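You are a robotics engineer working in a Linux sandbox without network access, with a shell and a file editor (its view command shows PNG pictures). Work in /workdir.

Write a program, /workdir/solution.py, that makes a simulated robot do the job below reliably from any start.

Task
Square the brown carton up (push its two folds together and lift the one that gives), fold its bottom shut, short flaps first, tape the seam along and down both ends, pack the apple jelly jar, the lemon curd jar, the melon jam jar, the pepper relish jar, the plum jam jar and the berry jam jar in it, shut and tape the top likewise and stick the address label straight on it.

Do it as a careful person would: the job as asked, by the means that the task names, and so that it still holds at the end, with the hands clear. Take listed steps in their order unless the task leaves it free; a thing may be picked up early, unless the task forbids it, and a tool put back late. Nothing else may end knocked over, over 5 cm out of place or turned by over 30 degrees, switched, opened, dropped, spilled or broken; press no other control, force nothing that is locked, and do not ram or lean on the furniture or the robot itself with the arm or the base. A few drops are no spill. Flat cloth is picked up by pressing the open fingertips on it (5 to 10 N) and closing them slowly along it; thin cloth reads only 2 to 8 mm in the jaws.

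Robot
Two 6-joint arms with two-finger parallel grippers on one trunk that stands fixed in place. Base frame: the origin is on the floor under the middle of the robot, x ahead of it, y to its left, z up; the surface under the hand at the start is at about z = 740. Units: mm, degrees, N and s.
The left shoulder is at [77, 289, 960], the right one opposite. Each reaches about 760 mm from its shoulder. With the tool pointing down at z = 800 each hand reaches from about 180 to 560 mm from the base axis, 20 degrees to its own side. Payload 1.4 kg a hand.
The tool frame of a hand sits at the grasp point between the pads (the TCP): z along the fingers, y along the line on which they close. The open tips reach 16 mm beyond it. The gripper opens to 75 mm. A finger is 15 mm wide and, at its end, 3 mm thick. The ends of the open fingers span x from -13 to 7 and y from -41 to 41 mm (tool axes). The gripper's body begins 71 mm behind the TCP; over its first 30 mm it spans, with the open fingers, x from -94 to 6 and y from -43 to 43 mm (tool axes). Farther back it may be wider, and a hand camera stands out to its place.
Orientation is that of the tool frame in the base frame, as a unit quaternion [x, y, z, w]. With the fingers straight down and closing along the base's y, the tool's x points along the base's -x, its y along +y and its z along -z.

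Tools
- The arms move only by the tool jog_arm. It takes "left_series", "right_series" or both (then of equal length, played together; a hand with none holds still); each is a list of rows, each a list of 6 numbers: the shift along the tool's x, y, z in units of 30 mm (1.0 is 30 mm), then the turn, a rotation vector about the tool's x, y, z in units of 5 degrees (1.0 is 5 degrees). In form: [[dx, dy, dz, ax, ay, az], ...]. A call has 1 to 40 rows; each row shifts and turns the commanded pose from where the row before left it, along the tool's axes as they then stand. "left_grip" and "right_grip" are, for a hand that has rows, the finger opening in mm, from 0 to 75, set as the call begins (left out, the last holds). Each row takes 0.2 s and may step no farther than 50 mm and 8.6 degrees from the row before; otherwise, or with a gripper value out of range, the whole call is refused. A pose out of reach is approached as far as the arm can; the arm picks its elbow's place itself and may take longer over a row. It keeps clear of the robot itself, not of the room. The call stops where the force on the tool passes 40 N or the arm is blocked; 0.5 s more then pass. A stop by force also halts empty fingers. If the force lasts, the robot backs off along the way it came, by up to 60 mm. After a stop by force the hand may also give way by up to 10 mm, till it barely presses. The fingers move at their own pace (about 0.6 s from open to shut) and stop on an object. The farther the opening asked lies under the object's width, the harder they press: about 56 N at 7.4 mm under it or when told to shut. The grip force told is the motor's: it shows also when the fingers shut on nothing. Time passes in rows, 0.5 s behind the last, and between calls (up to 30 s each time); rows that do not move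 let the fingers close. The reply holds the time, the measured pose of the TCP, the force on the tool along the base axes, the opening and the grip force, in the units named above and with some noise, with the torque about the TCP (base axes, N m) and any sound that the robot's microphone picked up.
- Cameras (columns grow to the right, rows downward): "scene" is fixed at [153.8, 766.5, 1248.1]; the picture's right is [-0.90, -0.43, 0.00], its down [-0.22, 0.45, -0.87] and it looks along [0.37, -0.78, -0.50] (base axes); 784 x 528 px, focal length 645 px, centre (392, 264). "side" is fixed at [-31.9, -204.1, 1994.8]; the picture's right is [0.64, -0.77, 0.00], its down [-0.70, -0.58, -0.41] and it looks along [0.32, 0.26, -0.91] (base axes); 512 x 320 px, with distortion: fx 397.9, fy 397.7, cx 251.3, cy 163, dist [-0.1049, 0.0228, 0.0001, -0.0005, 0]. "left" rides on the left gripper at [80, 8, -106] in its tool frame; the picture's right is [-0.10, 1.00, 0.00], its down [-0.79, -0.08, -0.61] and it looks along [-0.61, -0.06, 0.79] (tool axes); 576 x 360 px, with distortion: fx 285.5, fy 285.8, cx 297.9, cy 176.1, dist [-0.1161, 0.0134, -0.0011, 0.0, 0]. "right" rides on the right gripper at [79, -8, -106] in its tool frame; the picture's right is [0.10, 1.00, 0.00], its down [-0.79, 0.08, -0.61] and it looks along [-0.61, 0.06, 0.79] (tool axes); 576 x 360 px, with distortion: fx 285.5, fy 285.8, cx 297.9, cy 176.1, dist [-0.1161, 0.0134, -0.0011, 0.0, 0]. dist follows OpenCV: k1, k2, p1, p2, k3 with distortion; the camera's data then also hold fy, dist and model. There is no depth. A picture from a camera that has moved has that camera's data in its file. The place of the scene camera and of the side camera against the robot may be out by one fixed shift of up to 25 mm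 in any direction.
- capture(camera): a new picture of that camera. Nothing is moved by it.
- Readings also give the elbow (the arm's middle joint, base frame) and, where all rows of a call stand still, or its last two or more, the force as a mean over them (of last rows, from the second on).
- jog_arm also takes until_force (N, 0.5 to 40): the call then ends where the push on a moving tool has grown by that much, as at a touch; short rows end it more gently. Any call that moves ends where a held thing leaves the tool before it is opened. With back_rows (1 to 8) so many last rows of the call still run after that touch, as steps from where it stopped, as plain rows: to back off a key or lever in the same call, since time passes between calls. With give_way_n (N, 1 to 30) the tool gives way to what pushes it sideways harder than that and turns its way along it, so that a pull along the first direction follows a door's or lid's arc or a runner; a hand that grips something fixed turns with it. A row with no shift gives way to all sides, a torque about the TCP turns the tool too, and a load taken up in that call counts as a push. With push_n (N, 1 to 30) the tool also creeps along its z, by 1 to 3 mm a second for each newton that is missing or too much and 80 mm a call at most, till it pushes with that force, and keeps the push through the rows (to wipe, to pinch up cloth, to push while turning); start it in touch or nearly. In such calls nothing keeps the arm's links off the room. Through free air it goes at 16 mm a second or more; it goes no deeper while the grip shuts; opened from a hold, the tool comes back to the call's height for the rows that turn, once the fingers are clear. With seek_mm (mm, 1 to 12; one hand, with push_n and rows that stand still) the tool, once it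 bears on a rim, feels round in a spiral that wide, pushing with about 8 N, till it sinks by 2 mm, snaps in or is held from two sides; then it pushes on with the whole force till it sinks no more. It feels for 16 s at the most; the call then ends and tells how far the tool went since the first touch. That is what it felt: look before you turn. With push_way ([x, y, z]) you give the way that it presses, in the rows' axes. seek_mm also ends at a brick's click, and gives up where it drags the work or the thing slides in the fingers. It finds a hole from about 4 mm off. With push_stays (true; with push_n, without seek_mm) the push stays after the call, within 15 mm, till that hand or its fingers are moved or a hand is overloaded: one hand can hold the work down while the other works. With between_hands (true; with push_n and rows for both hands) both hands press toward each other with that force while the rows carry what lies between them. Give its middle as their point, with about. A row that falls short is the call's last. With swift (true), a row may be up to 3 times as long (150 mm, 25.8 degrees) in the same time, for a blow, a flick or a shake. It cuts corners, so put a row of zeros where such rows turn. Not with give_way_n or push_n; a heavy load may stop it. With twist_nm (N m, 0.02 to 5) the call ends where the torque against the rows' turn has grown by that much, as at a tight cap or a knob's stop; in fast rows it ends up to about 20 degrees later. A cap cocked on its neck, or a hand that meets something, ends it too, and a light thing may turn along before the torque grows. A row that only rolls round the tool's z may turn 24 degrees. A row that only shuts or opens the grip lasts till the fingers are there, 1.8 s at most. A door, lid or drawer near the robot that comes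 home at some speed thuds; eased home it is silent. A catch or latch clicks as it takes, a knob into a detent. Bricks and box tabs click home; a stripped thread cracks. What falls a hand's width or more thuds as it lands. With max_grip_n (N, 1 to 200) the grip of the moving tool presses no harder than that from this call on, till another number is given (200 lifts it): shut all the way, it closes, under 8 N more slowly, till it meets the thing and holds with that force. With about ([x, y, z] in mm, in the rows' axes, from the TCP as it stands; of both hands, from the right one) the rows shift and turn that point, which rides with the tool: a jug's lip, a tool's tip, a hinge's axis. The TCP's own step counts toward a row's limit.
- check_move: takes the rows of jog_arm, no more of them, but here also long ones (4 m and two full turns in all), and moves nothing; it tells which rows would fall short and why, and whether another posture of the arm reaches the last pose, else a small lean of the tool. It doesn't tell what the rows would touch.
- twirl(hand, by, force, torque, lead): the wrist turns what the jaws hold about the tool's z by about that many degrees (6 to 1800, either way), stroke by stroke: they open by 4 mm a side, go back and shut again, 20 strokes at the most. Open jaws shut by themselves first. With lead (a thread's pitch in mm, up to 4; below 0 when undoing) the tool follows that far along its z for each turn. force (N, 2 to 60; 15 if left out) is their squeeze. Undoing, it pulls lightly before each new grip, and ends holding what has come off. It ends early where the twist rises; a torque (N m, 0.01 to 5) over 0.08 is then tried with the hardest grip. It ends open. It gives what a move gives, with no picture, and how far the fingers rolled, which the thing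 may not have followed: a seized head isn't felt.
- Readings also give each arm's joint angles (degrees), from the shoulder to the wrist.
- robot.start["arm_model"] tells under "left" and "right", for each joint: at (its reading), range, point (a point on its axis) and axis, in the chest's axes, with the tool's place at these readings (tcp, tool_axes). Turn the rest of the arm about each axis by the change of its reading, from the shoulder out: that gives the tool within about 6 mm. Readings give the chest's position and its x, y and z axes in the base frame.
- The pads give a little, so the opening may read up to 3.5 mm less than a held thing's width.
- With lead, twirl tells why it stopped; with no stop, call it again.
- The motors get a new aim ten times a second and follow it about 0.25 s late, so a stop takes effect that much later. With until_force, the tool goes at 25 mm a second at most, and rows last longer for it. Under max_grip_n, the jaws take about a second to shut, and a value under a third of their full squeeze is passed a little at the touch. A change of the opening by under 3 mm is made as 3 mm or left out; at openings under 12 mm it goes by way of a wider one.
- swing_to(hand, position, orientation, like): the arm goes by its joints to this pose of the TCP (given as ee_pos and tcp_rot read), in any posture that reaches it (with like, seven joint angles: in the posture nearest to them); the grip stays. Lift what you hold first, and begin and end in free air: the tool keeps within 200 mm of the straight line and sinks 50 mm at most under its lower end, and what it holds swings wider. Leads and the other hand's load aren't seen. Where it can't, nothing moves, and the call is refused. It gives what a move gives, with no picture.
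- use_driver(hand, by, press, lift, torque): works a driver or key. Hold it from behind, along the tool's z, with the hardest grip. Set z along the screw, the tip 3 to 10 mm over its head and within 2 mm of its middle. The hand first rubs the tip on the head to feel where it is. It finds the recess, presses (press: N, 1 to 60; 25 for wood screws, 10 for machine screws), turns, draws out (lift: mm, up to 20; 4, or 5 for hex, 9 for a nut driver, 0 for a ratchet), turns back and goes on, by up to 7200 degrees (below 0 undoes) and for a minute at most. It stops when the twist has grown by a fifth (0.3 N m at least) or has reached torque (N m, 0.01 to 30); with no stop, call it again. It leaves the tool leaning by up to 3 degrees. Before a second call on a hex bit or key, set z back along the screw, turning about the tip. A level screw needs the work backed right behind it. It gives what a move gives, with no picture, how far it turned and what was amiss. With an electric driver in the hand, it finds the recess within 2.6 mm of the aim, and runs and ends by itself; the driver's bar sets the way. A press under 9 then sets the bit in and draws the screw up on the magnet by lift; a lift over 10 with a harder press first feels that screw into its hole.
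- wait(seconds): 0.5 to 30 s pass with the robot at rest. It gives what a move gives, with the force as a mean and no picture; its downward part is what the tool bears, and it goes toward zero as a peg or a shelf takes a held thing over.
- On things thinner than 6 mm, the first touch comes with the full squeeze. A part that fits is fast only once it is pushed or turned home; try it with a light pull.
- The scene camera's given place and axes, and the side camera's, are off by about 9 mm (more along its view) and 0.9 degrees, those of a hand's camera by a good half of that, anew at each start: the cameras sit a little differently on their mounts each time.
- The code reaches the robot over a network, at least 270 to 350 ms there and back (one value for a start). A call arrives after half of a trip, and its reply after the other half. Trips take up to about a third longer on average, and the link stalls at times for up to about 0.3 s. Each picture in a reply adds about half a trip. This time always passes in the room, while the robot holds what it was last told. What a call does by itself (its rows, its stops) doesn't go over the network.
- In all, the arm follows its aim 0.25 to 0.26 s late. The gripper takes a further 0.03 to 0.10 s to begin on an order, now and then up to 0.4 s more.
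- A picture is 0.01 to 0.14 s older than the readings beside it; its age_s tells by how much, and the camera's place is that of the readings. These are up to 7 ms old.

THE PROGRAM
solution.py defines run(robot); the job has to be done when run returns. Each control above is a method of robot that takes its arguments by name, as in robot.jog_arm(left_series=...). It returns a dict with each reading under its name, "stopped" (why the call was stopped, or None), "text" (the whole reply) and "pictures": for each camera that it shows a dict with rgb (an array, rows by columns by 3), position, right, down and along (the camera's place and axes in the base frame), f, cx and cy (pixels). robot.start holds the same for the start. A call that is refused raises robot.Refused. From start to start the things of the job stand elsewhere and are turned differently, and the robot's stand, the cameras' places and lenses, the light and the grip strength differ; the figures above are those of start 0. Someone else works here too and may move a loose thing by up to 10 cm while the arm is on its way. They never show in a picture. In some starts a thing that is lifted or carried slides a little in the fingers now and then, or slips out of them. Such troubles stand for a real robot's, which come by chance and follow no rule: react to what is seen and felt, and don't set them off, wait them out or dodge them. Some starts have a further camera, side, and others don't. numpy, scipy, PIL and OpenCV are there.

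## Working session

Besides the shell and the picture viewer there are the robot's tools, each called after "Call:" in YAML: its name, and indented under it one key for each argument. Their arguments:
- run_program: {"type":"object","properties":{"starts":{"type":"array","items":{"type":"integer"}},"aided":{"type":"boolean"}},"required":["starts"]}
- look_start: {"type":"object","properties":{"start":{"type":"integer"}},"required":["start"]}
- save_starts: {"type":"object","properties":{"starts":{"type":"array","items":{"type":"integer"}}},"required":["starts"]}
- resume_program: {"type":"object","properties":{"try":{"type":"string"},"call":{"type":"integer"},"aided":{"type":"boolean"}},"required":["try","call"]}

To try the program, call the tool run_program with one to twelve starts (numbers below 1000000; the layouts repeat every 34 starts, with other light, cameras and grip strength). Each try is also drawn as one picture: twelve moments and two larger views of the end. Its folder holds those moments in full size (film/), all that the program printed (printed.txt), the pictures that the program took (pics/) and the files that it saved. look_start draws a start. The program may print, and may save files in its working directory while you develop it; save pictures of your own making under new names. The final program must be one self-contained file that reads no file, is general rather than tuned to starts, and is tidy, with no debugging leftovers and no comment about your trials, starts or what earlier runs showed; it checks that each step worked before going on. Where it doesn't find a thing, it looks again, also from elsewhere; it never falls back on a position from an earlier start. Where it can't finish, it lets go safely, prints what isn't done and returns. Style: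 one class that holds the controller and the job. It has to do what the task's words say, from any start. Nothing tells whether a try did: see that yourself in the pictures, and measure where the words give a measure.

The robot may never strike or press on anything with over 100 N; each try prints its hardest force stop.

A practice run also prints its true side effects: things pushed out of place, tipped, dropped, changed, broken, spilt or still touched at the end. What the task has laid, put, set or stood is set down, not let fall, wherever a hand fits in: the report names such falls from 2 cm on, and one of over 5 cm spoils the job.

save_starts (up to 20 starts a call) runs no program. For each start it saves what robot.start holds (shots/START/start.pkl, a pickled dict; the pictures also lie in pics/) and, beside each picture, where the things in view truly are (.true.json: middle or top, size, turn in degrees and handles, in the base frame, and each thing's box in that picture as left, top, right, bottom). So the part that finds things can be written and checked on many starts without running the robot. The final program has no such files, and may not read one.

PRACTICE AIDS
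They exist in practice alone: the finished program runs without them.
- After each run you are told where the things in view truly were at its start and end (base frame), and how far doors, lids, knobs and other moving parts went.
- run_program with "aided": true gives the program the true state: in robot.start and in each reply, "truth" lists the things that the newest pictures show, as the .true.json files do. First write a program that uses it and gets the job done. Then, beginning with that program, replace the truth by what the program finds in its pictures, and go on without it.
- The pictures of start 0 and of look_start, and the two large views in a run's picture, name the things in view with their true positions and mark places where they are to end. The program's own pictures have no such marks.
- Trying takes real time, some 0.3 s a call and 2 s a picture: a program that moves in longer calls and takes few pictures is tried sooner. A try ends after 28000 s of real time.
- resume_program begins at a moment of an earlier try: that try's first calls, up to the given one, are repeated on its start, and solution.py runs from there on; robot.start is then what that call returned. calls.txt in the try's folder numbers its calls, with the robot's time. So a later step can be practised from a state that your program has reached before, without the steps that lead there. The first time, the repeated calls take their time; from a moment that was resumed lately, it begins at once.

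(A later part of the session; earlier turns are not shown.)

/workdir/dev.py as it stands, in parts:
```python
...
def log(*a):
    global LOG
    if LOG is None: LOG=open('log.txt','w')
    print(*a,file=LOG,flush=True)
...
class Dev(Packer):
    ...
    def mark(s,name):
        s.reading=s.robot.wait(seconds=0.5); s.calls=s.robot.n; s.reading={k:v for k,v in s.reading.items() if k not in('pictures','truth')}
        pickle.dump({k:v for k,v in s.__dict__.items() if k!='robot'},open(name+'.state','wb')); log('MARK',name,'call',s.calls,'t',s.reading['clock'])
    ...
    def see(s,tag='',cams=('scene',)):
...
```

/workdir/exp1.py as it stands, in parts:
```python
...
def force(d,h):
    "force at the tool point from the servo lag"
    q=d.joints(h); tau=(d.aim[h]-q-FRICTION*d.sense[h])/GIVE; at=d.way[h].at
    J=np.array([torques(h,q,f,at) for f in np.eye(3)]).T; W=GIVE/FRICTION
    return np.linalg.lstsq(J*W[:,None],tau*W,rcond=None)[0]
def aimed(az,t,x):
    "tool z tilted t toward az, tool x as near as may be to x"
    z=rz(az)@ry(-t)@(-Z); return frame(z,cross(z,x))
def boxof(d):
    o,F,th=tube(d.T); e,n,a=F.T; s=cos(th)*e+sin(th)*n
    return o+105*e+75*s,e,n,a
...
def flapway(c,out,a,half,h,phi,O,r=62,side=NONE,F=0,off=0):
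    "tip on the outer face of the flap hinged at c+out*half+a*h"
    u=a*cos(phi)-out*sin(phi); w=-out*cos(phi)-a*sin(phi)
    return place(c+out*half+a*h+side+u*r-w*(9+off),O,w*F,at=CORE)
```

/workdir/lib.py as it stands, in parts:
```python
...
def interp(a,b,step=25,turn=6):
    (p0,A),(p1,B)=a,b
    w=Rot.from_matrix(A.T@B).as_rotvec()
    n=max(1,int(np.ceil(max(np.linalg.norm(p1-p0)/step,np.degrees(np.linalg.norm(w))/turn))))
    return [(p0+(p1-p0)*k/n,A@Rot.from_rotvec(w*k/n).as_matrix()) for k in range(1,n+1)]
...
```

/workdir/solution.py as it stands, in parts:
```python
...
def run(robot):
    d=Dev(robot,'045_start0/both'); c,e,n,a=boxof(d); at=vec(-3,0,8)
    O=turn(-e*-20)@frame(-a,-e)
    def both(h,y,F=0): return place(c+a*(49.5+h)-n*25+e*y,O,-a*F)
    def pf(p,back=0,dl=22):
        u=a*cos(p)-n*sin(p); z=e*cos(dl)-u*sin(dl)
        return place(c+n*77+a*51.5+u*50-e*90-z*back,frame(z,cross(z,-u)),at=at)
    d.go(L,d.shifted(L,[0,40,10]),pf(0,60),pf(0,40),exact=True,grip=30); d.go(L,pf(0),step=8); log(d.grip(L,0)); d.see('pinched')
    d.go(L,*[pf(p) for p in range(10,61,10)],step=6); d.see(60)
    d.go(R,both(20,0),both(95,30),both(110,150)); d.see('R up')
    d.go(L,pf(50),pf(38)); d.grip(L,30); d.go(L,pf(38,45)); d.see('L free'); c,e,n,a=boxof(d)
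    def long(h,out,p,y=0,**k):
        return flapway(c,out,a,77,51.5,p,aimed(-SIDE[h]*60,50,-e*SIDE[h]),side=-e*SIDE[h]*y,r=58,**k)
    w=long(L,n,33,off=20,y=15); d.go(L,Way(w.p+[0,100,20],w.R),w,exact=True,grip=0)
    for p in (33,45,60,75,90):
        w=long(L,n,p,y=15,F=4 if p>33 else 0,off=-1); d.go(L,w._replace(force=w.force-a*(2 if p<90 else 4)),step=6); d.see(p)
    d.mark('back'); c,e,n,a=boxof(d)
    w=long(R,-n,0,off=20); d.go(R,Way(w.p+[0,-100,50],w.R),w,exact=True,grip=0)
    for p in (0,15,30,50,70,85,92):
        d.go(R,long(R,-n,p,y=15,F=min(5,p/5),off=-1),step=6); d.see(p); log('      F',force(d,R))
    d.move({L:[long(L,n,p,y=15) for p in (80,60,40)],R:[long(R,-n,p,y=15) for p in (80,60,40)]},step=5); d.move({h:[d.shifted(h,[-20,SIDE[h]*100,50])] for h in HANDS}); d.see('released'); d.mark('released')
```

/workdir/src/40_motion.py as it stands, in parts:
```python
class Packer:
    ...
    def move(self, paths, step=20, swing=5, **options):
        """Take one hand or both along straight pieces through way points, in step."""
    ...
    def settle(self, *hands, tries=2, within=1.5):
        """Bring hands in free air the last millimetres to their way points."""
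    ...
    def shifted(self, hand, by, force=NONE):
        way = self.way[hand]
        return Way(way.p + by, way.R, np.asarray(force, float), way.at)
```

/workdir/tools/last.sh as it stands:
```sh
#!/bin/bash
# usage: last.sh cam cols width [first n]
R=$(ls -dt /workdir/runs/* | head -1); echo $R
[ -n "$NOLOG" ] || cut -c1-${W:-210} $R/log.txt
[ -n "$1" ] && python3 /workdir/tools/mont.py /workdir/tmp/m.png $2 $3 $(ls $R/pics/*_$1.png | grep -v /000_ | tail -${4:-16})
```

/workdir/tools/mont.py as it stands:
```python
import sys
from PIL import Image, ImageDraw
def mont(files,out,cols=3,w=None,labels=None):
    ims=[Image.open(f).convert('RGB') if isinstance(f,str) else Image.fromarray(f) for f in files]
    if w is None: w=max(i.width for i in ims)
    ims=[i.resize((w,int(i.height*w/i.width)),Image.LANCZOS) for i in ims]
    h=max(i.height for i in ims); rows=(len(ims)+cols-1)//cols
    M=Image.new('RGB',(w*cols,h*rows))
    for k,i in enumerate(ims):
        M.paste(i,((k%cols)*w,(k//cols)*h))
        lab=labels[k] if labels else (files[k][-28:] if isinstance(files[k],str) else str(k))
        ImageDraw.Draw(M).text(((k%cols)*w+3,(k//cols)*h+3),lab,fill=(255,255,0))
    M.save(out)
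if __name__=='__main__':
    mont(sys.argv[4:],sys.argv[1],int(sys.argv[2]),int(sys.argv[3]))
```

```bash
cd /workdir; W=200 tools/last.sh scene 4 390 16
```

```text
/workdir/runs/050_start0
resumed 045_start0/both drift [array([ 0. ,  0.1, -0.1]), array([0.2, 0. , 0. ])]
2.6
T pinched root=[331.0, 25.0, 866.0] yaw=-89.0 tilt=90 bbf=1 bw=93 fbf=-1 lbf=94 lw=87 rbf=94 rw=87
T 60 root=[331.0, 25.0, 866.0] yaw=-91.0 tilt=90 bbf=59 bw=93 fbf=-1 lbf=95 lw=87 rbf=95 rw=87
T R up root=[333.0, 24.0, 866.0] yaw=-90.0 tilt=90 bbf=59 bw=93 fbf=-1 lbf=86 ltf=-0 lw=87 rbf=89
T L free root=[350.0, 22.0, 866.0] yaw=-86.0 tilt=90 bbf=31 bw=93 fbf=-1 lbf=81 lw=87 rbf=89 rw=87
T 33 root=[347.0, 21.0, 866.0] yaw=-85.0 tilt=90 bbf=32 bw=93 fbf=-1 lbf=81 lw=87 rbf=89 rw=87
T 45 root=[336.0, 19.0, 866.0] yaw=-85.0 tilt=90 bbf=48 bw=93 fbf=-1 lbf=85 lw=87 rbf=89 rw=87
T 60 root=[335.0, 19.0, 866.0] yaw=-84.0 tilt=90 bbf=54 bw=93 fbf=-1 lbf=85 lw=87 rbf=89 rw=87
T 75 root=[335.0, 19.0, 866.0] yaw=-84.0 tilt=90 bbf=58 bw=93 fbf=-1 lbf=86 lw=87 rbf=89 rw=87
T 90 root=[336.0, 19.0, 866.0] yaw=-84.0 tilt=90 bbf=90 bw=93 fbf=-1 lbf=90 lw=87 rbf=90 rw=87
MARK back call 224 t 402.9
T 0 root=[337.0, 19.0, 866.0] yaw=-84.0 tilt=90 bbf=90 bw=93 fbf=-1 lbf=90 lw=87 rbf=90 rw=87
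      F [ 0.5  0.6 -0.4]
T 15 root=[342.0, 19.0, 866.0] yaw=-84.0 tilt=90 bbf=90 bw=93 fbf=7 lbf=90 lw=87 rbf=90 rw=87
      F [ 3.4  1.  -0.7]
T 30 root=[354.0, 20.0, 866.0] yaw=-84.0 tilt=91 bbf=90 bw=93 fbf=10 lbf=90 lw=87 rbf=90 rw=87
      F [ 5.2  1.6 -3.5]
T 50 root=[365.0, 18.0, 866.0] yaw=-81.0 tilt=90 bbf=90 bw=93 fbf=4 lbf=90 lw=87 rbf=90 rw=87
      F [ 4.2  0.  -2.5]
T 70 root=[371.0, 17.0, 866.0] yaw=-80.0 tilt=91 bbf=90 bw=93 fbf=-1 lbf=90 lw=87 rbf=90 rw=87
      F [ 2.9 -0.4 -2.1]
T 85 root=[376.0, 18.0, 866.0] yaw=-80.0 tilt=91 bbf=90 bw=93 fbf=-5 lbf=90 lw=87 rbf=90 rw=87
      F [ 5.   3.3 -8.1]
T 92 root=[373.0, 20.0, 866.0] yaw=-71.0 tilt=88 bbf=53 bw=93 fbf=-5 ftf=1 lbf=90 lw=87 rbf=89
      F [-1.2 -2.5  1.9]
T released root=[379.0, 25.0, 866.0] yaw=-57.0 tilt=90 bbf=51 bw=93 fbf=-1 lbf=85 lw=87 rbf=89 rw=87
MARK released call 245 t 437.3
```

```bash
cd /workdir; python - <<'E'
s=open('solution.py').read()
i=s.index("    w=long(L,n,33")
s=s[:i]+'''    d.mark('half')
    wl=long(L,n,33,off=20,y=15); wr=long(R,-n,0,off=20,y=10)
    d.move({L:[Way(wl.p+[0,100,20],wl.R),wl],R:[Way(wr.p+[0,-100,50],wr.R),wr]},grip={L:0,R:0}); d.settle(L,R)
    for pb,pf,fb,ff in ((33,0,0,0),(45,8,4,4),(52,18,6,6),(56,30,6,6),(60,45,6,6),(68,62,6,6),(80,80,6,6),(92,92,6,6)):
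        d.move({L:[long(L,n,pb,y=15,F=fb,off=-1)],R:[long(R,-n,pf,y=10,F=ff,off=-1)]},step=6); d.see((pb,pf)); log('      F',force(d,L),force(d,R))
    d.move({L:[long(L,n,p,y=15) for p in (80,60,40)],R:[long(R,-n,p,y=10) for p in (80,60,40)]},step=5); d.move({h:[d.shifted(h,[-20,SIDE[h]*100,50])] for h in HANDS}); d.see('released'); d.mark('released')
'''
s=s.replace("side=-e*SIDE[h]*y,r=58","side=-e*SIDE[h]*y,r=np.interp(p,[60,90],[64,55])")
open('solution.py','w').write(s)
E
```

```text
(no output)
```

Call:
resume_program:
  try: "045_start0"
  call: 196
  aided: true

```text
start 0: the program ran to its end; ended at 420 s after 37 calls; force stops 0; side effects: none; picture: runs/051_start0/film.png
truly, at the start (base frame, mm): brown carton middle [380.0, 230.0, 742.0], turned -90.0 degrees; apple jelly jar middle [265.0, -85.0, 761.0], turned -99.0 degrees; brown carton inside top [335.0, 230.0, 818.0], turned -90.0 degrees; lemon curd jar middle [234.0, -181.0, 761.0], turned -174.0 degrees; melon jam jar middle [347.0, -85.0, 761.0], turned -81.0 degrees; pepper relish jar middle [356.0, -225.0, 761.0], turned -9.0 degrees; plum jam jar middle [450.0, -66.0, 761.0], turned -143.0 degrees; berry jam jar middle [552.0, 11.0, 761.0], turned 52.0 degrees; address label middle [550.0, -160.0, 815.0], turned -90.0 degrees; brown carton back bottom flap middle [291.0, 80.0, 751.0], turned to 0.0 degrees (shut 90.0, open 0.0); brown carton back wall middle [380.0, 80.0, 751.0], turned to 178.0 degrees (shut 90.0, open 0.0); brown carton right bottom flap middle [295.0, 50.0, 744.0], turned to -0.0 degrees (shut 90.0, open 0.0); brown carton right wall middle [380.0, 50.0, 744.0], turned to 2.0 degrees (shut 90.0, open 0.0); brown carton front bottom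 flap middle [291.0, 230.0, 742.0], turned to 0.0 degrees (shut 90.0, open 0.0); brown carton back top flap middle [469.0, 80.0, 751.0], turned to 0.0 degrees (shut 90.0, open 0.0); brown carton left bottom flap middle [295.0, 260.0, 748.0], turned to 0.0 degrees (shut 90.0, open 0.0)
truly, at the end (base frame, mm): brown carton middle [399.0, 19.0, 866.0], turned -51.0 degrees; apple jelly jar middle [265.0, -85.0, 761.0], turned -99.0 degrees; brown carton inside top [459.0, 67.0, 911.0], turned -51.0 degrees; lemon curd jar middle [234.0, -181.0, 761.0], turned -174.0 degrees; melon jam jar middle [355.0, -401.0, 761.0], turned -136.0 degrees; pepper relish jar middle [356.0, -225.0, 761.0], turned -9.0 degrees; plum jam jar middle [454.0, -405.0, 761.0], turned 171.0 degrees; berry jam jar middle [556.0, -376.0, 761.0], turned 9.0 degrees; address label middle [550.0, -159.0, 815.0], turned -90.0 degrees; brown carton back bottom flap middle [504.0, 103.0, 950.0], turned to 30.5 degrees (shut 90.0, open 0.0); brown carton left bottom flap middle [416.0, 120.0, 917.0], turned to 84.2 degrees (shut 90.0, open 0.0); brown carton front bottom flap middle [399.0, 18.0, 955.0], turned to -0.9 degrees (shut 90.0, open 0.0); brown carton left wall middle [392.0, 150.0, 866.0], turned to 89.7 degrees (shut 90.0, open 0.0); brown carton right bottom flap middle [502.0, 13.0, 917.0], turned to 84.9 degrees (shut 90.0, open 0.0); brown carton back wall middle [519.0, 115.0, 866.0], turned to 90.3 degrees (shut 90.0, open 0.0); brown carton right wall middle [526.0, -16.0, 866.0], turned to 89.7 degrees (shut 90.0, open 0.0)
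truly, parts that move: brown carton back bottom flap turns from 90 (shut) to 0 (open) degrees: 0 at the start, -0.1 to 59.5 on the way, 30.5 at the end; brown carton back wall turns from 90 (shut) to 0 (open) degrees: 178 at the start, 90.2 to 178 on the way, 90.3 at the end; brown carton right bottom flap turns from 90 (shut) to 0 (open) degrees: -0 at the start, -0 to 94.9 on the way, 84.9 at the end; brown carton right wall turns from 90 (shut) to 0 (open) degrees: 2 at the start, 2 to 89.8 on the way, 89.7 at the end; brown carton front bottom flap turns from 90 (shut) to 0 (open) degrees: 0 at the start, -4.2 to 12.3 on the way, -0.9 at the end; brown carton back top flap turns from 90 (shut) to 0 (open) degrees: 0 at the start, 0 to 0 on the way, 0 at the end; brown carton left bottom flap turns from 90 (shut) to 0 (open) degrees: 0 at the start, 0 to 95.4 on the way, 84.2 at the end; brown carton left wall turns from 90 (shut) to 0 (open) degrees: 87.4 at the start, 87.4 to 89.8 on the way, 89.7 at the end
```

```bash
cd /workdir; W=200 tools/last.sh scene 4 390 12; cat runs/011_start0/solution.py
```

```text
/workdir/runs/051_start0
resumed 045_start0/both drift [array([ 0. ,  0.1, -0.1]), array([0.2, 0. , 0. ])]
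2.6
T pinched root=[330.0, 25.0, 866.0] yaw=-89.0 tilt=90 bbf=1 bw=93 fbf=-1 lbf=94 lw=87 rbf=94 rw=87
T 60 root=[331.0, 24.0, 866.0] yaw=-90.0 tilt=90 bbf=59 bw=93 fbf=-1 lbf=95 lw=87 rbf=95 rw=87
T R up root=[332.0, 23.0, 866.0] yaw=-90.0 tilt=90 bbf=60 bw=93 fbf=-1 lbf=86 ltf=-0 lw=87 rbf=89
T L free root=[352.0, 23.0, 866.0] yaw=-86.0 tilt=90 bbf=31 bw=93 fbf=-1 lbf=81 lw=87 rbf=89 rw=87
MARK half call 210 t 383.5
T (33, 0) root=[352.0, 23.0, 866.0] yaw=-86.0 tilt=90 bbf=31 bw=93 fbf=-1 lbf=81 lw=87 rbf=89 rw=87
      F [-0.5  0.2  0.7] [0.1 0.1 0. ]
T (45, 8) root=[354.0, 23.0, 866.0] yaw=-85.0 tilt=90 bbf=33 bw=92 fbf=2 lbf=81 lw=88 rbf=88 rw=88
      F [-5.5 -0.1 -3. ] [ 5.   1.  -1.3]
T (52, 18) root=[359.0, 23.0, 866.0] yaw=-83.0 tilt=90 bbf=35 bw=92 fbf=4 lbf=82 lw=88 rbf=88 rw=88
      F [-7.5 -0.6 -5. ] [ 8.1  2.  -3.7]
T (56, 30) root=[365.0, 23.0, 866.0] yaw=-82.0 tilt=90 bbf=40 bw=92 fbf=7 lbf=83 lw=88 rbf=88 rw=88
      F [-8.4 -0.6 -4.5] [ 8.1  1.5 -4.5]
T (60, 45) root=[394.0, 17.0, 866.0] yaw=-65.0 tilt=89 bbf=32 bw=93 fbf=-2 lbf=81 lw=87 rbf=89 rw=87
      F [-8.2 -0.1 -3.8] [ 8.3  1.4 -5.9]
T (68, 62) root=[394.0, 18.0, 866.0] yaw=-56.0 tilt=90 bbf=32 bw=93 fbf=-4 lbf=81 lw=87 rbf=89 rw=87
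      F [ 0.6 -2.1 -4.9] [ 2.4  1.4 -3.3]
T (80, 80) root=[386.0, 15.0, 866.0] yaw=-53.0 tilt=86 bbf=32 bw=90 fbf=-4 lbf=95 lw=90 rbf=85 rw=90
      F [ 0.4 -0.2 -2.4] [ 0.7  0.7 -2.7]
T (92, 92) root=[385.0, 14.0, 866.0] yaw=-53.0 tilt=85 bbf=32 bw=90 fbf=-3 ftf=0 lbf=95 lw=90 rbf=85
      F [ 1.9 -0.7 -4. ] [ 0.1  0.6 -0.9]
T released root=[399.0, 19.0, 866.0] yaw=-51.0 tilt=90 bbf=30 bw=90 fbf=-1 lbf=84 lw=90 rbf=85 rw=90
MARK released call 233 t 419.6
import sys; sys.path.insert(0,'/workdir')
from lib import *
def run(robot):
    d=Dev(robot); L='left'
    c=np.array([404,452,769.]); G=rz(5)
    p=c+G@[-70,-17,-4]; R=G@DOWN
    d.jgo(L,p+[0,0,110],R,75); d.cap('left'); d.gun()
    d.reach(L,p,R,step=20); d.cap('left'); d.grip(L,0,4); d.cap('left'); d.gun()
    d.reach(L,p+[0,0,40],R,step=15); d.cap('left','scene'); d.gun('lifted')
    roll=c+G@[33,8,0]; G=rz(-35); c=roll-G@[33,8,0]; p=c+G@[-70,-17,-4]; R=G@DOWN
    d.reach(L,p+[0,0,40],R,step=15); d.reach(L,p,R,step=10,n=1); d.grip(L,75,3); d.go(L,p+[0,0,110],R); d.cap('left','scene'); d.gun('turned')
    R=G@ry(-15)@DOWN@rz(180); p=c+G@[-70,-17,-8]
    d.jgo(L,p+[0,0,110],R); d.cap('left','scene'); d.gun('above')
    d.reach(L,p,R,step=20); d.cap('left'); d.grip(L,0,4); d.cap('left','scene'); d.gun()
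    d.reach(L,p+[0,0,150],R,step=15); d.cap('left','scene'); d.gun('lifted')
    T=ry(-15)@DOWN@rz(180); G=gunR(70,20); nose=np.array([420,150,850.])
    d.reach(L,nose+G@[-70-141.5,33.5,-8],G@T,joint=True); d.cap('left','scene','side'); d.gun('hang')
```

```bash
cd /workdir
cat > solution.py <<'E'
import sys; sys.path.insert(0,'/workdir')
from exp1 import *
@safe
def run(robot):
    d=Dev(robot,'050_start0/back'); c,e,n,a=boxof(d)
    def long(h,out,p,y=0,**k):
        return flapway(c,out,a,77,51.5,p,aimed(-SIDE[h]*60,50,-e*SIDE[h]),side=-e*SIDE[h]*y,r=np.interp(p,[60,90],[64,55]),**k)
    w=long(R,-n,0,off=20); d.go(R,Way(w.p+[0,-100,50],w.R),w,exact=True,grip=0)
    hold=d.way[L]; log(force(d,L))
    for p in (0,8,18,30,50,70,85,92):
        w=long(R,-n,p,y=5,F=min(6,p/3),off=-1); f=-a*10-n*(w.force@n)*.8
        d.move({R:[w],L:[hold._replace(force=f)]},step=6); d.see(p); log('      F',force(d,L),force(d,R))
    d.mark('flat')
    d.move({L:[long(L,n,p,y=15) for p in (80,60,40)],R:[long(R,-n,p,y=5) for p in (80,60,40)]},step=5); d.move({h:[d.shifted(h,[-20,SIDE[h]*100,50])] for h in HANDS}); d.see('released'); d.mark('released')
E
```

```text
(no output)
```

Call:
resume_program:
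  try: "050_start0"
  call: 224
  aided: true

```text
start 0: the program ran to its end; ended at 418 s after 7 calls; force stops 0; side effects: parcel back bottom is still touched; parcel front bottom is still touched; picture: runs/052_start0/film.png
truly, at the start (base frame, mm): brown carton middle [380.0, 230.0, 742.0], turned -90.0 degrees; apple jelly jar middle [265.0, -85.0, 761.0], turned -99.0 degrees; brown carton inside top [335.0, 230.0, 818.0], turned -90.0 degrees; lemon curd jar middle [234.0, -181.0, 761.0], turned -174.0 degrees; melon jam jar middle [347.0, -85.0, 761.0], turned -81.0 degrees; pepper relish jar middle [356.0, -225.0, 761.0], turned -9.0 degrees; plum jam jar middle [450.0, -66.0, 761.0], turned -143.0 degrees; berry jam jar middle [552.0, 11.0, 761.0], turned 52.0 degrees; address label middle [550.0, -160.0, 815.0], turned -90.0 degrees; brown carton back bottom flap middle [291.0, 80.0, 751.0], turned to 0.0 degrees (shut 90.0, open 0.0); brown carton back wall middle [380.0, 80.0, 751.0], turned to 178.0 degrees (shut 90.0, open 0.0); brown carton right bottom flap middle [295.0, 50.0, 744.0], turned to -0.0 degrees (shut 90.0, open 0.0); brown carton right wall middle [380.0, 50.0, 744.0], turned to 2.0 degrees (shut 90.0, open 0.0); brown carton front bottom flap middle [291.0, 230.0, 742.0], turned to 0.0 degrees (shut 90.0, open 0.0); brown carton back top flap middle [469.0, 80.0, 751.0], turned to 0.0 degrees (shut 90.0, open 0.0); brown carton left bottom flap middle [295.0, 260.0, 748.0], turned to 0.0 degrees (shut 90.0, open 0.0)
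truly, at the end (base frame, mm): brown carton middle [340.0, 19.0, 866.0], turned -84.0 degrees; apple jelly jar middle [265.0, -85.0, 761.0], turned -99.0 degrees; brown carton inside top [416.0, 26.0, 911.0], turned -84.0 degrees; lemon curd jar middle [234.0, -181.0, 761.0], turned -174.0 degrees; melon jam jar middle [355.0, -401.0, 761.0], turned -136.0 degrees; pepper relish jar middle [356.0, -225.0, 761.0], turned -9.0 degrees; plum jam jar middle [454.0, -405.0, 761.0], turned 171.0 degrees; berry jam jar middle [556.0, -376.0, 761.0], turned 9.0 degrees; address label middle [550.0, -159.0, 815.0], turned -90.0 degrees; brown carton back bottom flap middle [456.0, 24.0, 921.0], turned to 84.8 degrees (shut 90.0, open 0.0); brown carton front bottom flap middle [343.0, 19.0, 955.0], turned to 3.9 degrees (shut 90.0, open 0.0); brown carton left bottom flap middle [409.0, 91.0, 914.0], turned to 89.1 degrees (shut 90.0, open 0.0); brown carton back wall middle [493.0, 27.0, 866.0], turned to 92.6 degrees (shut 90.0, open 0.0); brown carton right bottom flap middle [425.0, -45.0, 913.0], turned to 89.7 degrees (shut 90.0, open 0.0); brown carton left wall middle [407.0, 130.0, 866.0], turned to 87.4 degrees (shut 90.0, open 0.0); brown carton right wall middle [427.0, -83.0, 866.0], turned to 87.4 degrees (shut 90.0, open 0.0)
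truly, parts that move: brown carton back bottom flap turns from 90 (shut) to 0 (open) degrees: 0 at the start, -0.1 to 90.3 on the way, 84.8 at the end; brown carton back wall turns from 90 (shut) to 0 (open) degrees: 178 at the start, 92.6 to 178 on the way, 92.6 at the end; brown carton right bottom flap turns from 90 (shut) to 0 (open) degrees: -0 at the start, -0 to 94.7 on the way, 89.7 at the end; brown carton right wall turns from 90 (shut) to 0 (open) degrees: 2 at the start, 2 to 87.4 on the way, 87.4 at the end; brown carton front bottom flap turns from 90 (shut) to 0 (open) degrees: 0 at the start, -0.8 to 4.7 on the way, 3.9 at the end; brown carton back top flap turns from 90 (shut) to 0 (open) degrees: 0 at the start, 0 to 0 on the way, 0 at the end; brown carton left bottom flap turns from 90 (shut) to 0 (open) degrees: 0 at the start, 0 to 95.1 on the way, 89.1 at the end; brown carton left wall turns from 90 (shut) to 0 (open) degrees: 87.4 at the start, 87.4 to 87.4 on the way, 87.4 at the end
```

```bash
cd /workdir; W=200 tools/last.sh scene 4 390 12; ls runs/011_start0/pics/*scene.png
```

```text
/workdir/runs/052_start0
resumed 050_start0/back drift [array([ 0.1,  0.1, -0.1]), array([-0.1,  0.2, -0.2])]
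[-3.5  1.8 -5.7]
T 0 root=[337.0, 19.0, 866.0] yaw=-84.0 tilt=90 bbf=90 bw=93 fbf=-1 lbf=90 lw=87 rbf=90 rw=87
      F [-3.1  1.6 -8.1] [ 0.2  0.2 -0.3]
   !! 230 stopped in row 3 (left hand): the arm was blocked (hand on something outside); the command []
T ABORT root=[340.0, 19.0, 866.0] yaw=-84.0 tilt=90 bbf=85 bw=93 fbf=4 lbf=89 lw=87 rbf=90 rw=87
runs/011_start0/pics/000_scene.png
runs/011_start0/pics/016_scene.png
runs/011_start0/pics/027_scene.png
runs/011_start0/pics/031_scene.png
runs/011_start0/pics/039_scene.png
runs/011_start0/pics/045_scene.png
runs/011_start0/pics/051_scene.png
```

```bash
cd /workdir; sed -i "s/    hold=d.way\[L\]; log(force(d,L))/    hold=d.way[L]; log(force(d,L),hold.force); d.robot.spy=lambda kw,r:(d.spy(kw,r),r['stopped'] and log(r['stopped'],kw))/" solution.py; grep -n "lag" runs/03[345]*/log.txt | cut -c1-200 | head -30
```

```text
runs/034_start0/log.txt:6:    65 l 2 cmd 10 lag 40 8 [ 2.3 -0.6 -0.   2.7 -6.9  1.6] p [482.7 321.  760.7] F [ 0.8  8.6 -1.4] 131.5
runs/034_start0/log.txt:7:    65 r 2 cmd 13 lag 45 9 [ 1.8 -1.2 -0.1 -4.6 -6.3  1.3] p [491.2 -44.8 765.3] F [ 2.5 -4.   0. ] 131.5
runs/034_start0/log.txt:8:    66 l 2 cmd 10 lag 50 10 [ 2.9 -0.6  0.3  3.1 -8.3  2.2] p [482.1 320.2 760.7] F [ 0.7  9.2 -2.3] 132.8
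runs/034_start0/log.txt:9:    66 r 2 cmd 13 lag 57 11 [ 2.4 -1.4 -0.5 -5.4 -7.6  1.8] p [491.3 -44.1 765.3] F [ 3.3 -5.9 -0.8] 132.8
runs/034_start0/log.txt:10:    67 l 2 cmd 10 lag 58 12 [ 3.5 -0.5  0.3  3.6 -9.8  2.5] p [480.8 319.3 760.3] F [ 0.4 11.  -2. ] 134.1
runs/034_start0/log.txt:11:    67 r 2 cmd 13 lag 69 13 [ 3.  -1.5 -0.9 -6.3 -8.9  2.3] p [491.2 -43.6 765.5] F [ 3.5 -7.9 -0.9] 134.1
runs/034_start0/log.txt:12:    68 l 2 cmd 10 lag 67 14 [  3.9  -0.5   0.5   4.  -11.3   2.9] p [480.4 318.3 760.4] F [ 1.4 12.1 -2.9] 135.3
runs/034_start0/log.txt:13:    68 r 2 cmd 13 lag 81 15 [  3.6  -1.5  -1.4  -7.2 -10.1   2.8] p [490.9 -43.3 765.7] F [  1.5 -11.   -1. ] 135.3
runs/034_start0/log.txt:14:    69 l 2 cmd 9 lag 74 15 [  4.4  -0.4   0.6   4.2 -12.8   3.5] p [479.3 317.6 760.4] F [ 1.5 14.3 -1.2] 136.6
runs/034_start0/log.txt:15:    69 r 2 cmd 12 lag 93 17 [  4.3  -1.6  -1.7  -8.1 -11.3   3.4] p [490.7 -42.6 766.2] F [  2.6 -12.9  -0.8] 136.6
runs/034_start0/log.txt:16:    70 l 2 cmd 9 lag 82 17 [  4.8  -0.2   0.5   4.5 -14.4   3.8] p [477.8 317.  760.1] F [ 0.6 15.8 -1.4] 137.9
runs/034_start0/log.txt:17:    70 r 2 cmd 12 lag 104 19 [  4.9  -1.7  -2.1  -9.  -12.6   3.8] p [490.7 -41.9 766.4] F [  1.8 -14.7  -0.4] 137.9
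runs/034_start0/log.txt:18:    71 l 2 cmd 11 lag 92 19 [  5.4  -0.2   0.8   4.8 -16.4   4.1] p [477.2 315.9 760. ] F [ 0.8 18.7 -1.5] 139.1
runs/034_start0/log.txt:19:    71 r 2 cmd 15 lag 119 22 [  5.5  -1.8  -2.6 -10.2 -14.5   4.4] p [490.7 -41.3 766.6] F [ -0.8 -19.3  -0.8] 139.1
runs/034_start0/log.txt:20:    72 l 2 cmd 6 lag 103 21 [  6.2  -0.2   1.    5.1 -18.    4.8] p [478.  321.4 759.7] F [0.3 2.1 0.5] 140.9
runs/034_start0/log.txt:21:    72 r 2 cmd 8 lag 131 24 [  6.2  -1.9  -2.8 -11.2 -15.9   4.9] p [491.9 -45.9 765.4] F [ 0.1 -2.1 -0.1] 140.9
```

Call:
resume_program:
  try: "050_start0"
  call: 224
  aided: true

```text
start 0: the program ran to its end; ended at 418 s after 7 calls; force stops 0; side effects: parcel back bottom is still touched; parcel front bottom is still touched; picture: runs/053_start0/film.png
truly, at the start (base frame, mm): brown carton middle [380.0, 230.0, 742.0], turned -90.0 degrees; apple jelly jar middle [265.0, -85.0, 761.0], turned -99.0 degrees; brown carton inside top [335.0, 230.0, 818.0], turned -90.0 degrees; lemon curd jar middle [234.0, -181.0, 761.0], turned -174.0 degrees; melon jam jar middle [347.0, -85.0, 761.0], turned -81.0 degrees; pepper relish jar middle [356.0, -225.0, 761.0], turned -9.0 degrees; plum jam jar middle [450.0, -66.0, 761.0], turned -143.0 degrees; berry jam jar middle [552.0, 11.0, 761.0], turned 52.0 degrees; address label middle [550.0, -160.0, 815.0], turned -90.0 degrees; brown carton back bottom flap middle [291.0, 80.0, 751.0], turned to 0.0 degrees (shut 90.0, open 0.0); brown carton back wall middle [380.0, 80.0, 751.0], turned to 178.0 degrees (shut 90.0, open 0.0); brown carton right bottom flap middle [295.0, 50.0, 744.0], turned to -0.0 degrees (shut 90.0, open 0.0); brown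 carton right wall middle [380.0, 50.0, 744.0], turned to 2.0 degrees (shut 90.0, open 0.0); brown carton front bottom flap middle [291.0, 230.0, 742.0], turned to 0.0 degrees (shut 90.0, open 0.0); brown carton back top flap middle [469.0, 80.0, 751.0], turned to 0.0 degrees (shut 90.0, open 0.0); brown carton left bottom flap middle [295.0, 260.0, 748.0], turned to 0.0 degrees (shut 90.0, open 0.0)
truly, at the end (base frame, mm): brown carton middle [339.0, 19.0, 866.0], turned -84.0 degrees; apple jelly jar middle [265.0, -85.0, 761.0], turned -99.0 degrees; brown carton inside top [416.0, 26.0, 911.0], turned -84.0 degrees; lemon curd jar middle [234.0, -181.0, 761.0], turned -174.0 degrees; melon jam jar middle [355.0, -401.0, 761.0], turned -136.0 degrees; pepper relish jar middle [356.0, -225.0, 761.0], turned -9.0 degrees; plum jam jar middle [454.0, -405.0, 761.0], turned 171.0 degrees; berry jam jar middle [556.0, -376.0, 761.0], turned 9.0 degrees; address label middle [550.0, -159.0, 815.0], turned -90.0 degrees; brown carton back bottom flap middle [455.0, 24.0, 921.0], turned to 84.4 degrees (shut 90.0, open 0.0); brown carton front bottom flap middle [342.0, 19.0, 955.0], turned to 3.4 degrees (shut 90.0, open 0.0); brown carton left bottom flap middle [408.0, 91.0, 914.0], turned to 89.1 degrees (shut 90.0, open 0.0); brown carton back wall middle [493.0, 27.0, 866.0], turned to 92.6 degrees (shut 90.0, open 0.0); brown carton right bottom flap middle [424.0, -45.0, 913.0], turned to 89.6 degrees (shut 90.0, open 0.0); brown carton left wall middle [406.0, 129.0, 866.0], turned to 87.4 degrees (shut 90.0, open 0.0); brown carton right wall middle [426.0, -83.0, 866.0], turned to 87.4 degrees (shut 90.0, open 0.0)
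truly, parts that move: brown carton back bottom flap turns from 90 (shut) to 0 (open) degrees: 0 at the start, 0 to 90.3 on the way, 84.4 at the end; brown carton back wall turns from 90 (shut) to 0 (open) degrees: 178 at the start, 92.6 to 178 on the way, 92.6 at the end; brown carton right bottom flap turns from 90 (shut) to 0 (open) degrees: -0 at the start, -0 to 90 on the way, 89.6 at the end; brown carton right wall turns from 90 (shut) to 0 (open) degrees: 2 at the start, 2 to 87.4 on the way, 87.4 at the end; brown carton front bottom flap turns from 90 (shut) to 0 (open) degrees: 0 at the start, -0.8 to 3.9 on the way, 3.4 at the end; brown carton back top flap turns from 90 (shut) to 0 (open) degrees: 0 at the start, 0 to 0 on the way, 0 at the end; brown carton left bottom flap turns from 90 (shut) to 0 (open) degrees: 0 at the start, 0 to 89.9 on the way, 89.1 at the end; brown carton left wall turns from 90 (shut) to 0 (open) degrees: 87.4 at the start, 87.4 to 87.4 on the way, 87.4 at the end
```

```bash
cd /workdir; W=1200 tools/last.sh
```

```text
/workdir/runs/053_start0
resumed 050_start0/back drift [array([ 0.1,  0.1, -0.1]), array([-0.1,  0.2, -0.2])]
[-3.3  1.6 -5.9] [ 0. -0. -8.]
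    228 l 5 cmd 24 lag 100 20 [ 0.4  3.9  3.1 12.2  0.9  2.2] p [436.3  46.6 935.6] F [-0.5  1.1 10.7] 414.6
    228 r 5 cmd 30 lag 5 1 [-0.7  1.2 -1.5  0.9 -0.9 -1. ] p [324.1  -1.  993.6] F [-3.2 -1.8 -2.2] 414.6
T 0 root=[337.0, 19.0, 866.0] yaw=-84.0 tilt=90 bbf=90 bw=93 fbf=-1 lbf=90 lw=87 rbf=90 rw=87
      F [-3.1  1.6 -8.1] [ 0.4  0.3 -0.5]
    230 l 3 cmd 19 lag 123 25 [ 1.   4.1  3.7 16.3 -1.8  2.8] p [441.   44.5 941.6] F [-1.   0.9  1.6] 417.2
    230 r 3 cmd 26 lag 22 3 [-1.2  1.3 -1.8 -2.   1.2 -1.3] p [333.6  -0.5 994. ] F [ 0.1 -0.8 -0.3] 417.2
stopped in row 3 (left hand): the arm was blocked (hand on something outside); the commanded pose is now the measured one {'right_series': [[0.059569096956535686, -0.42709378400575193, 0.048395348245106565, 0.40113089330224777, 0.030655682165716642, -0.057569764826659584], [0.0669509988823088, -0.42287088676234946, 0.05290563602738585, 0.3966109596177426, 0.03799323159404734, -0.057412967672376525], [0.0, 0.0, 0.0, 0.0, 0.0, 0.0]], 'left_series': [[0.03306593973781597, -0.3600822929747118, 0.026903338971797197, 0.47305096507352384, 0.006368317733212015, -0.13933066017535997], [-0.014622815289110896, -0.2848707867169039, 0.03994443410213439, 0.37621080874065777, -0.06307343102932181, -0.10140135379176937], [0.0, 0.0, 0.0, 0.0, 0.0, 0.0]]}
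   !! 230 stopped in row 3 (left hand): the arm was blocked (hand on something outside); the command []
T ABORT root=[339.0, 19.0, 866.0] yaw=-84.0 tilt=90 bbf=85 bw=93 fbf=3 lbf=89 lw=87 rbf=90 rw=87
```

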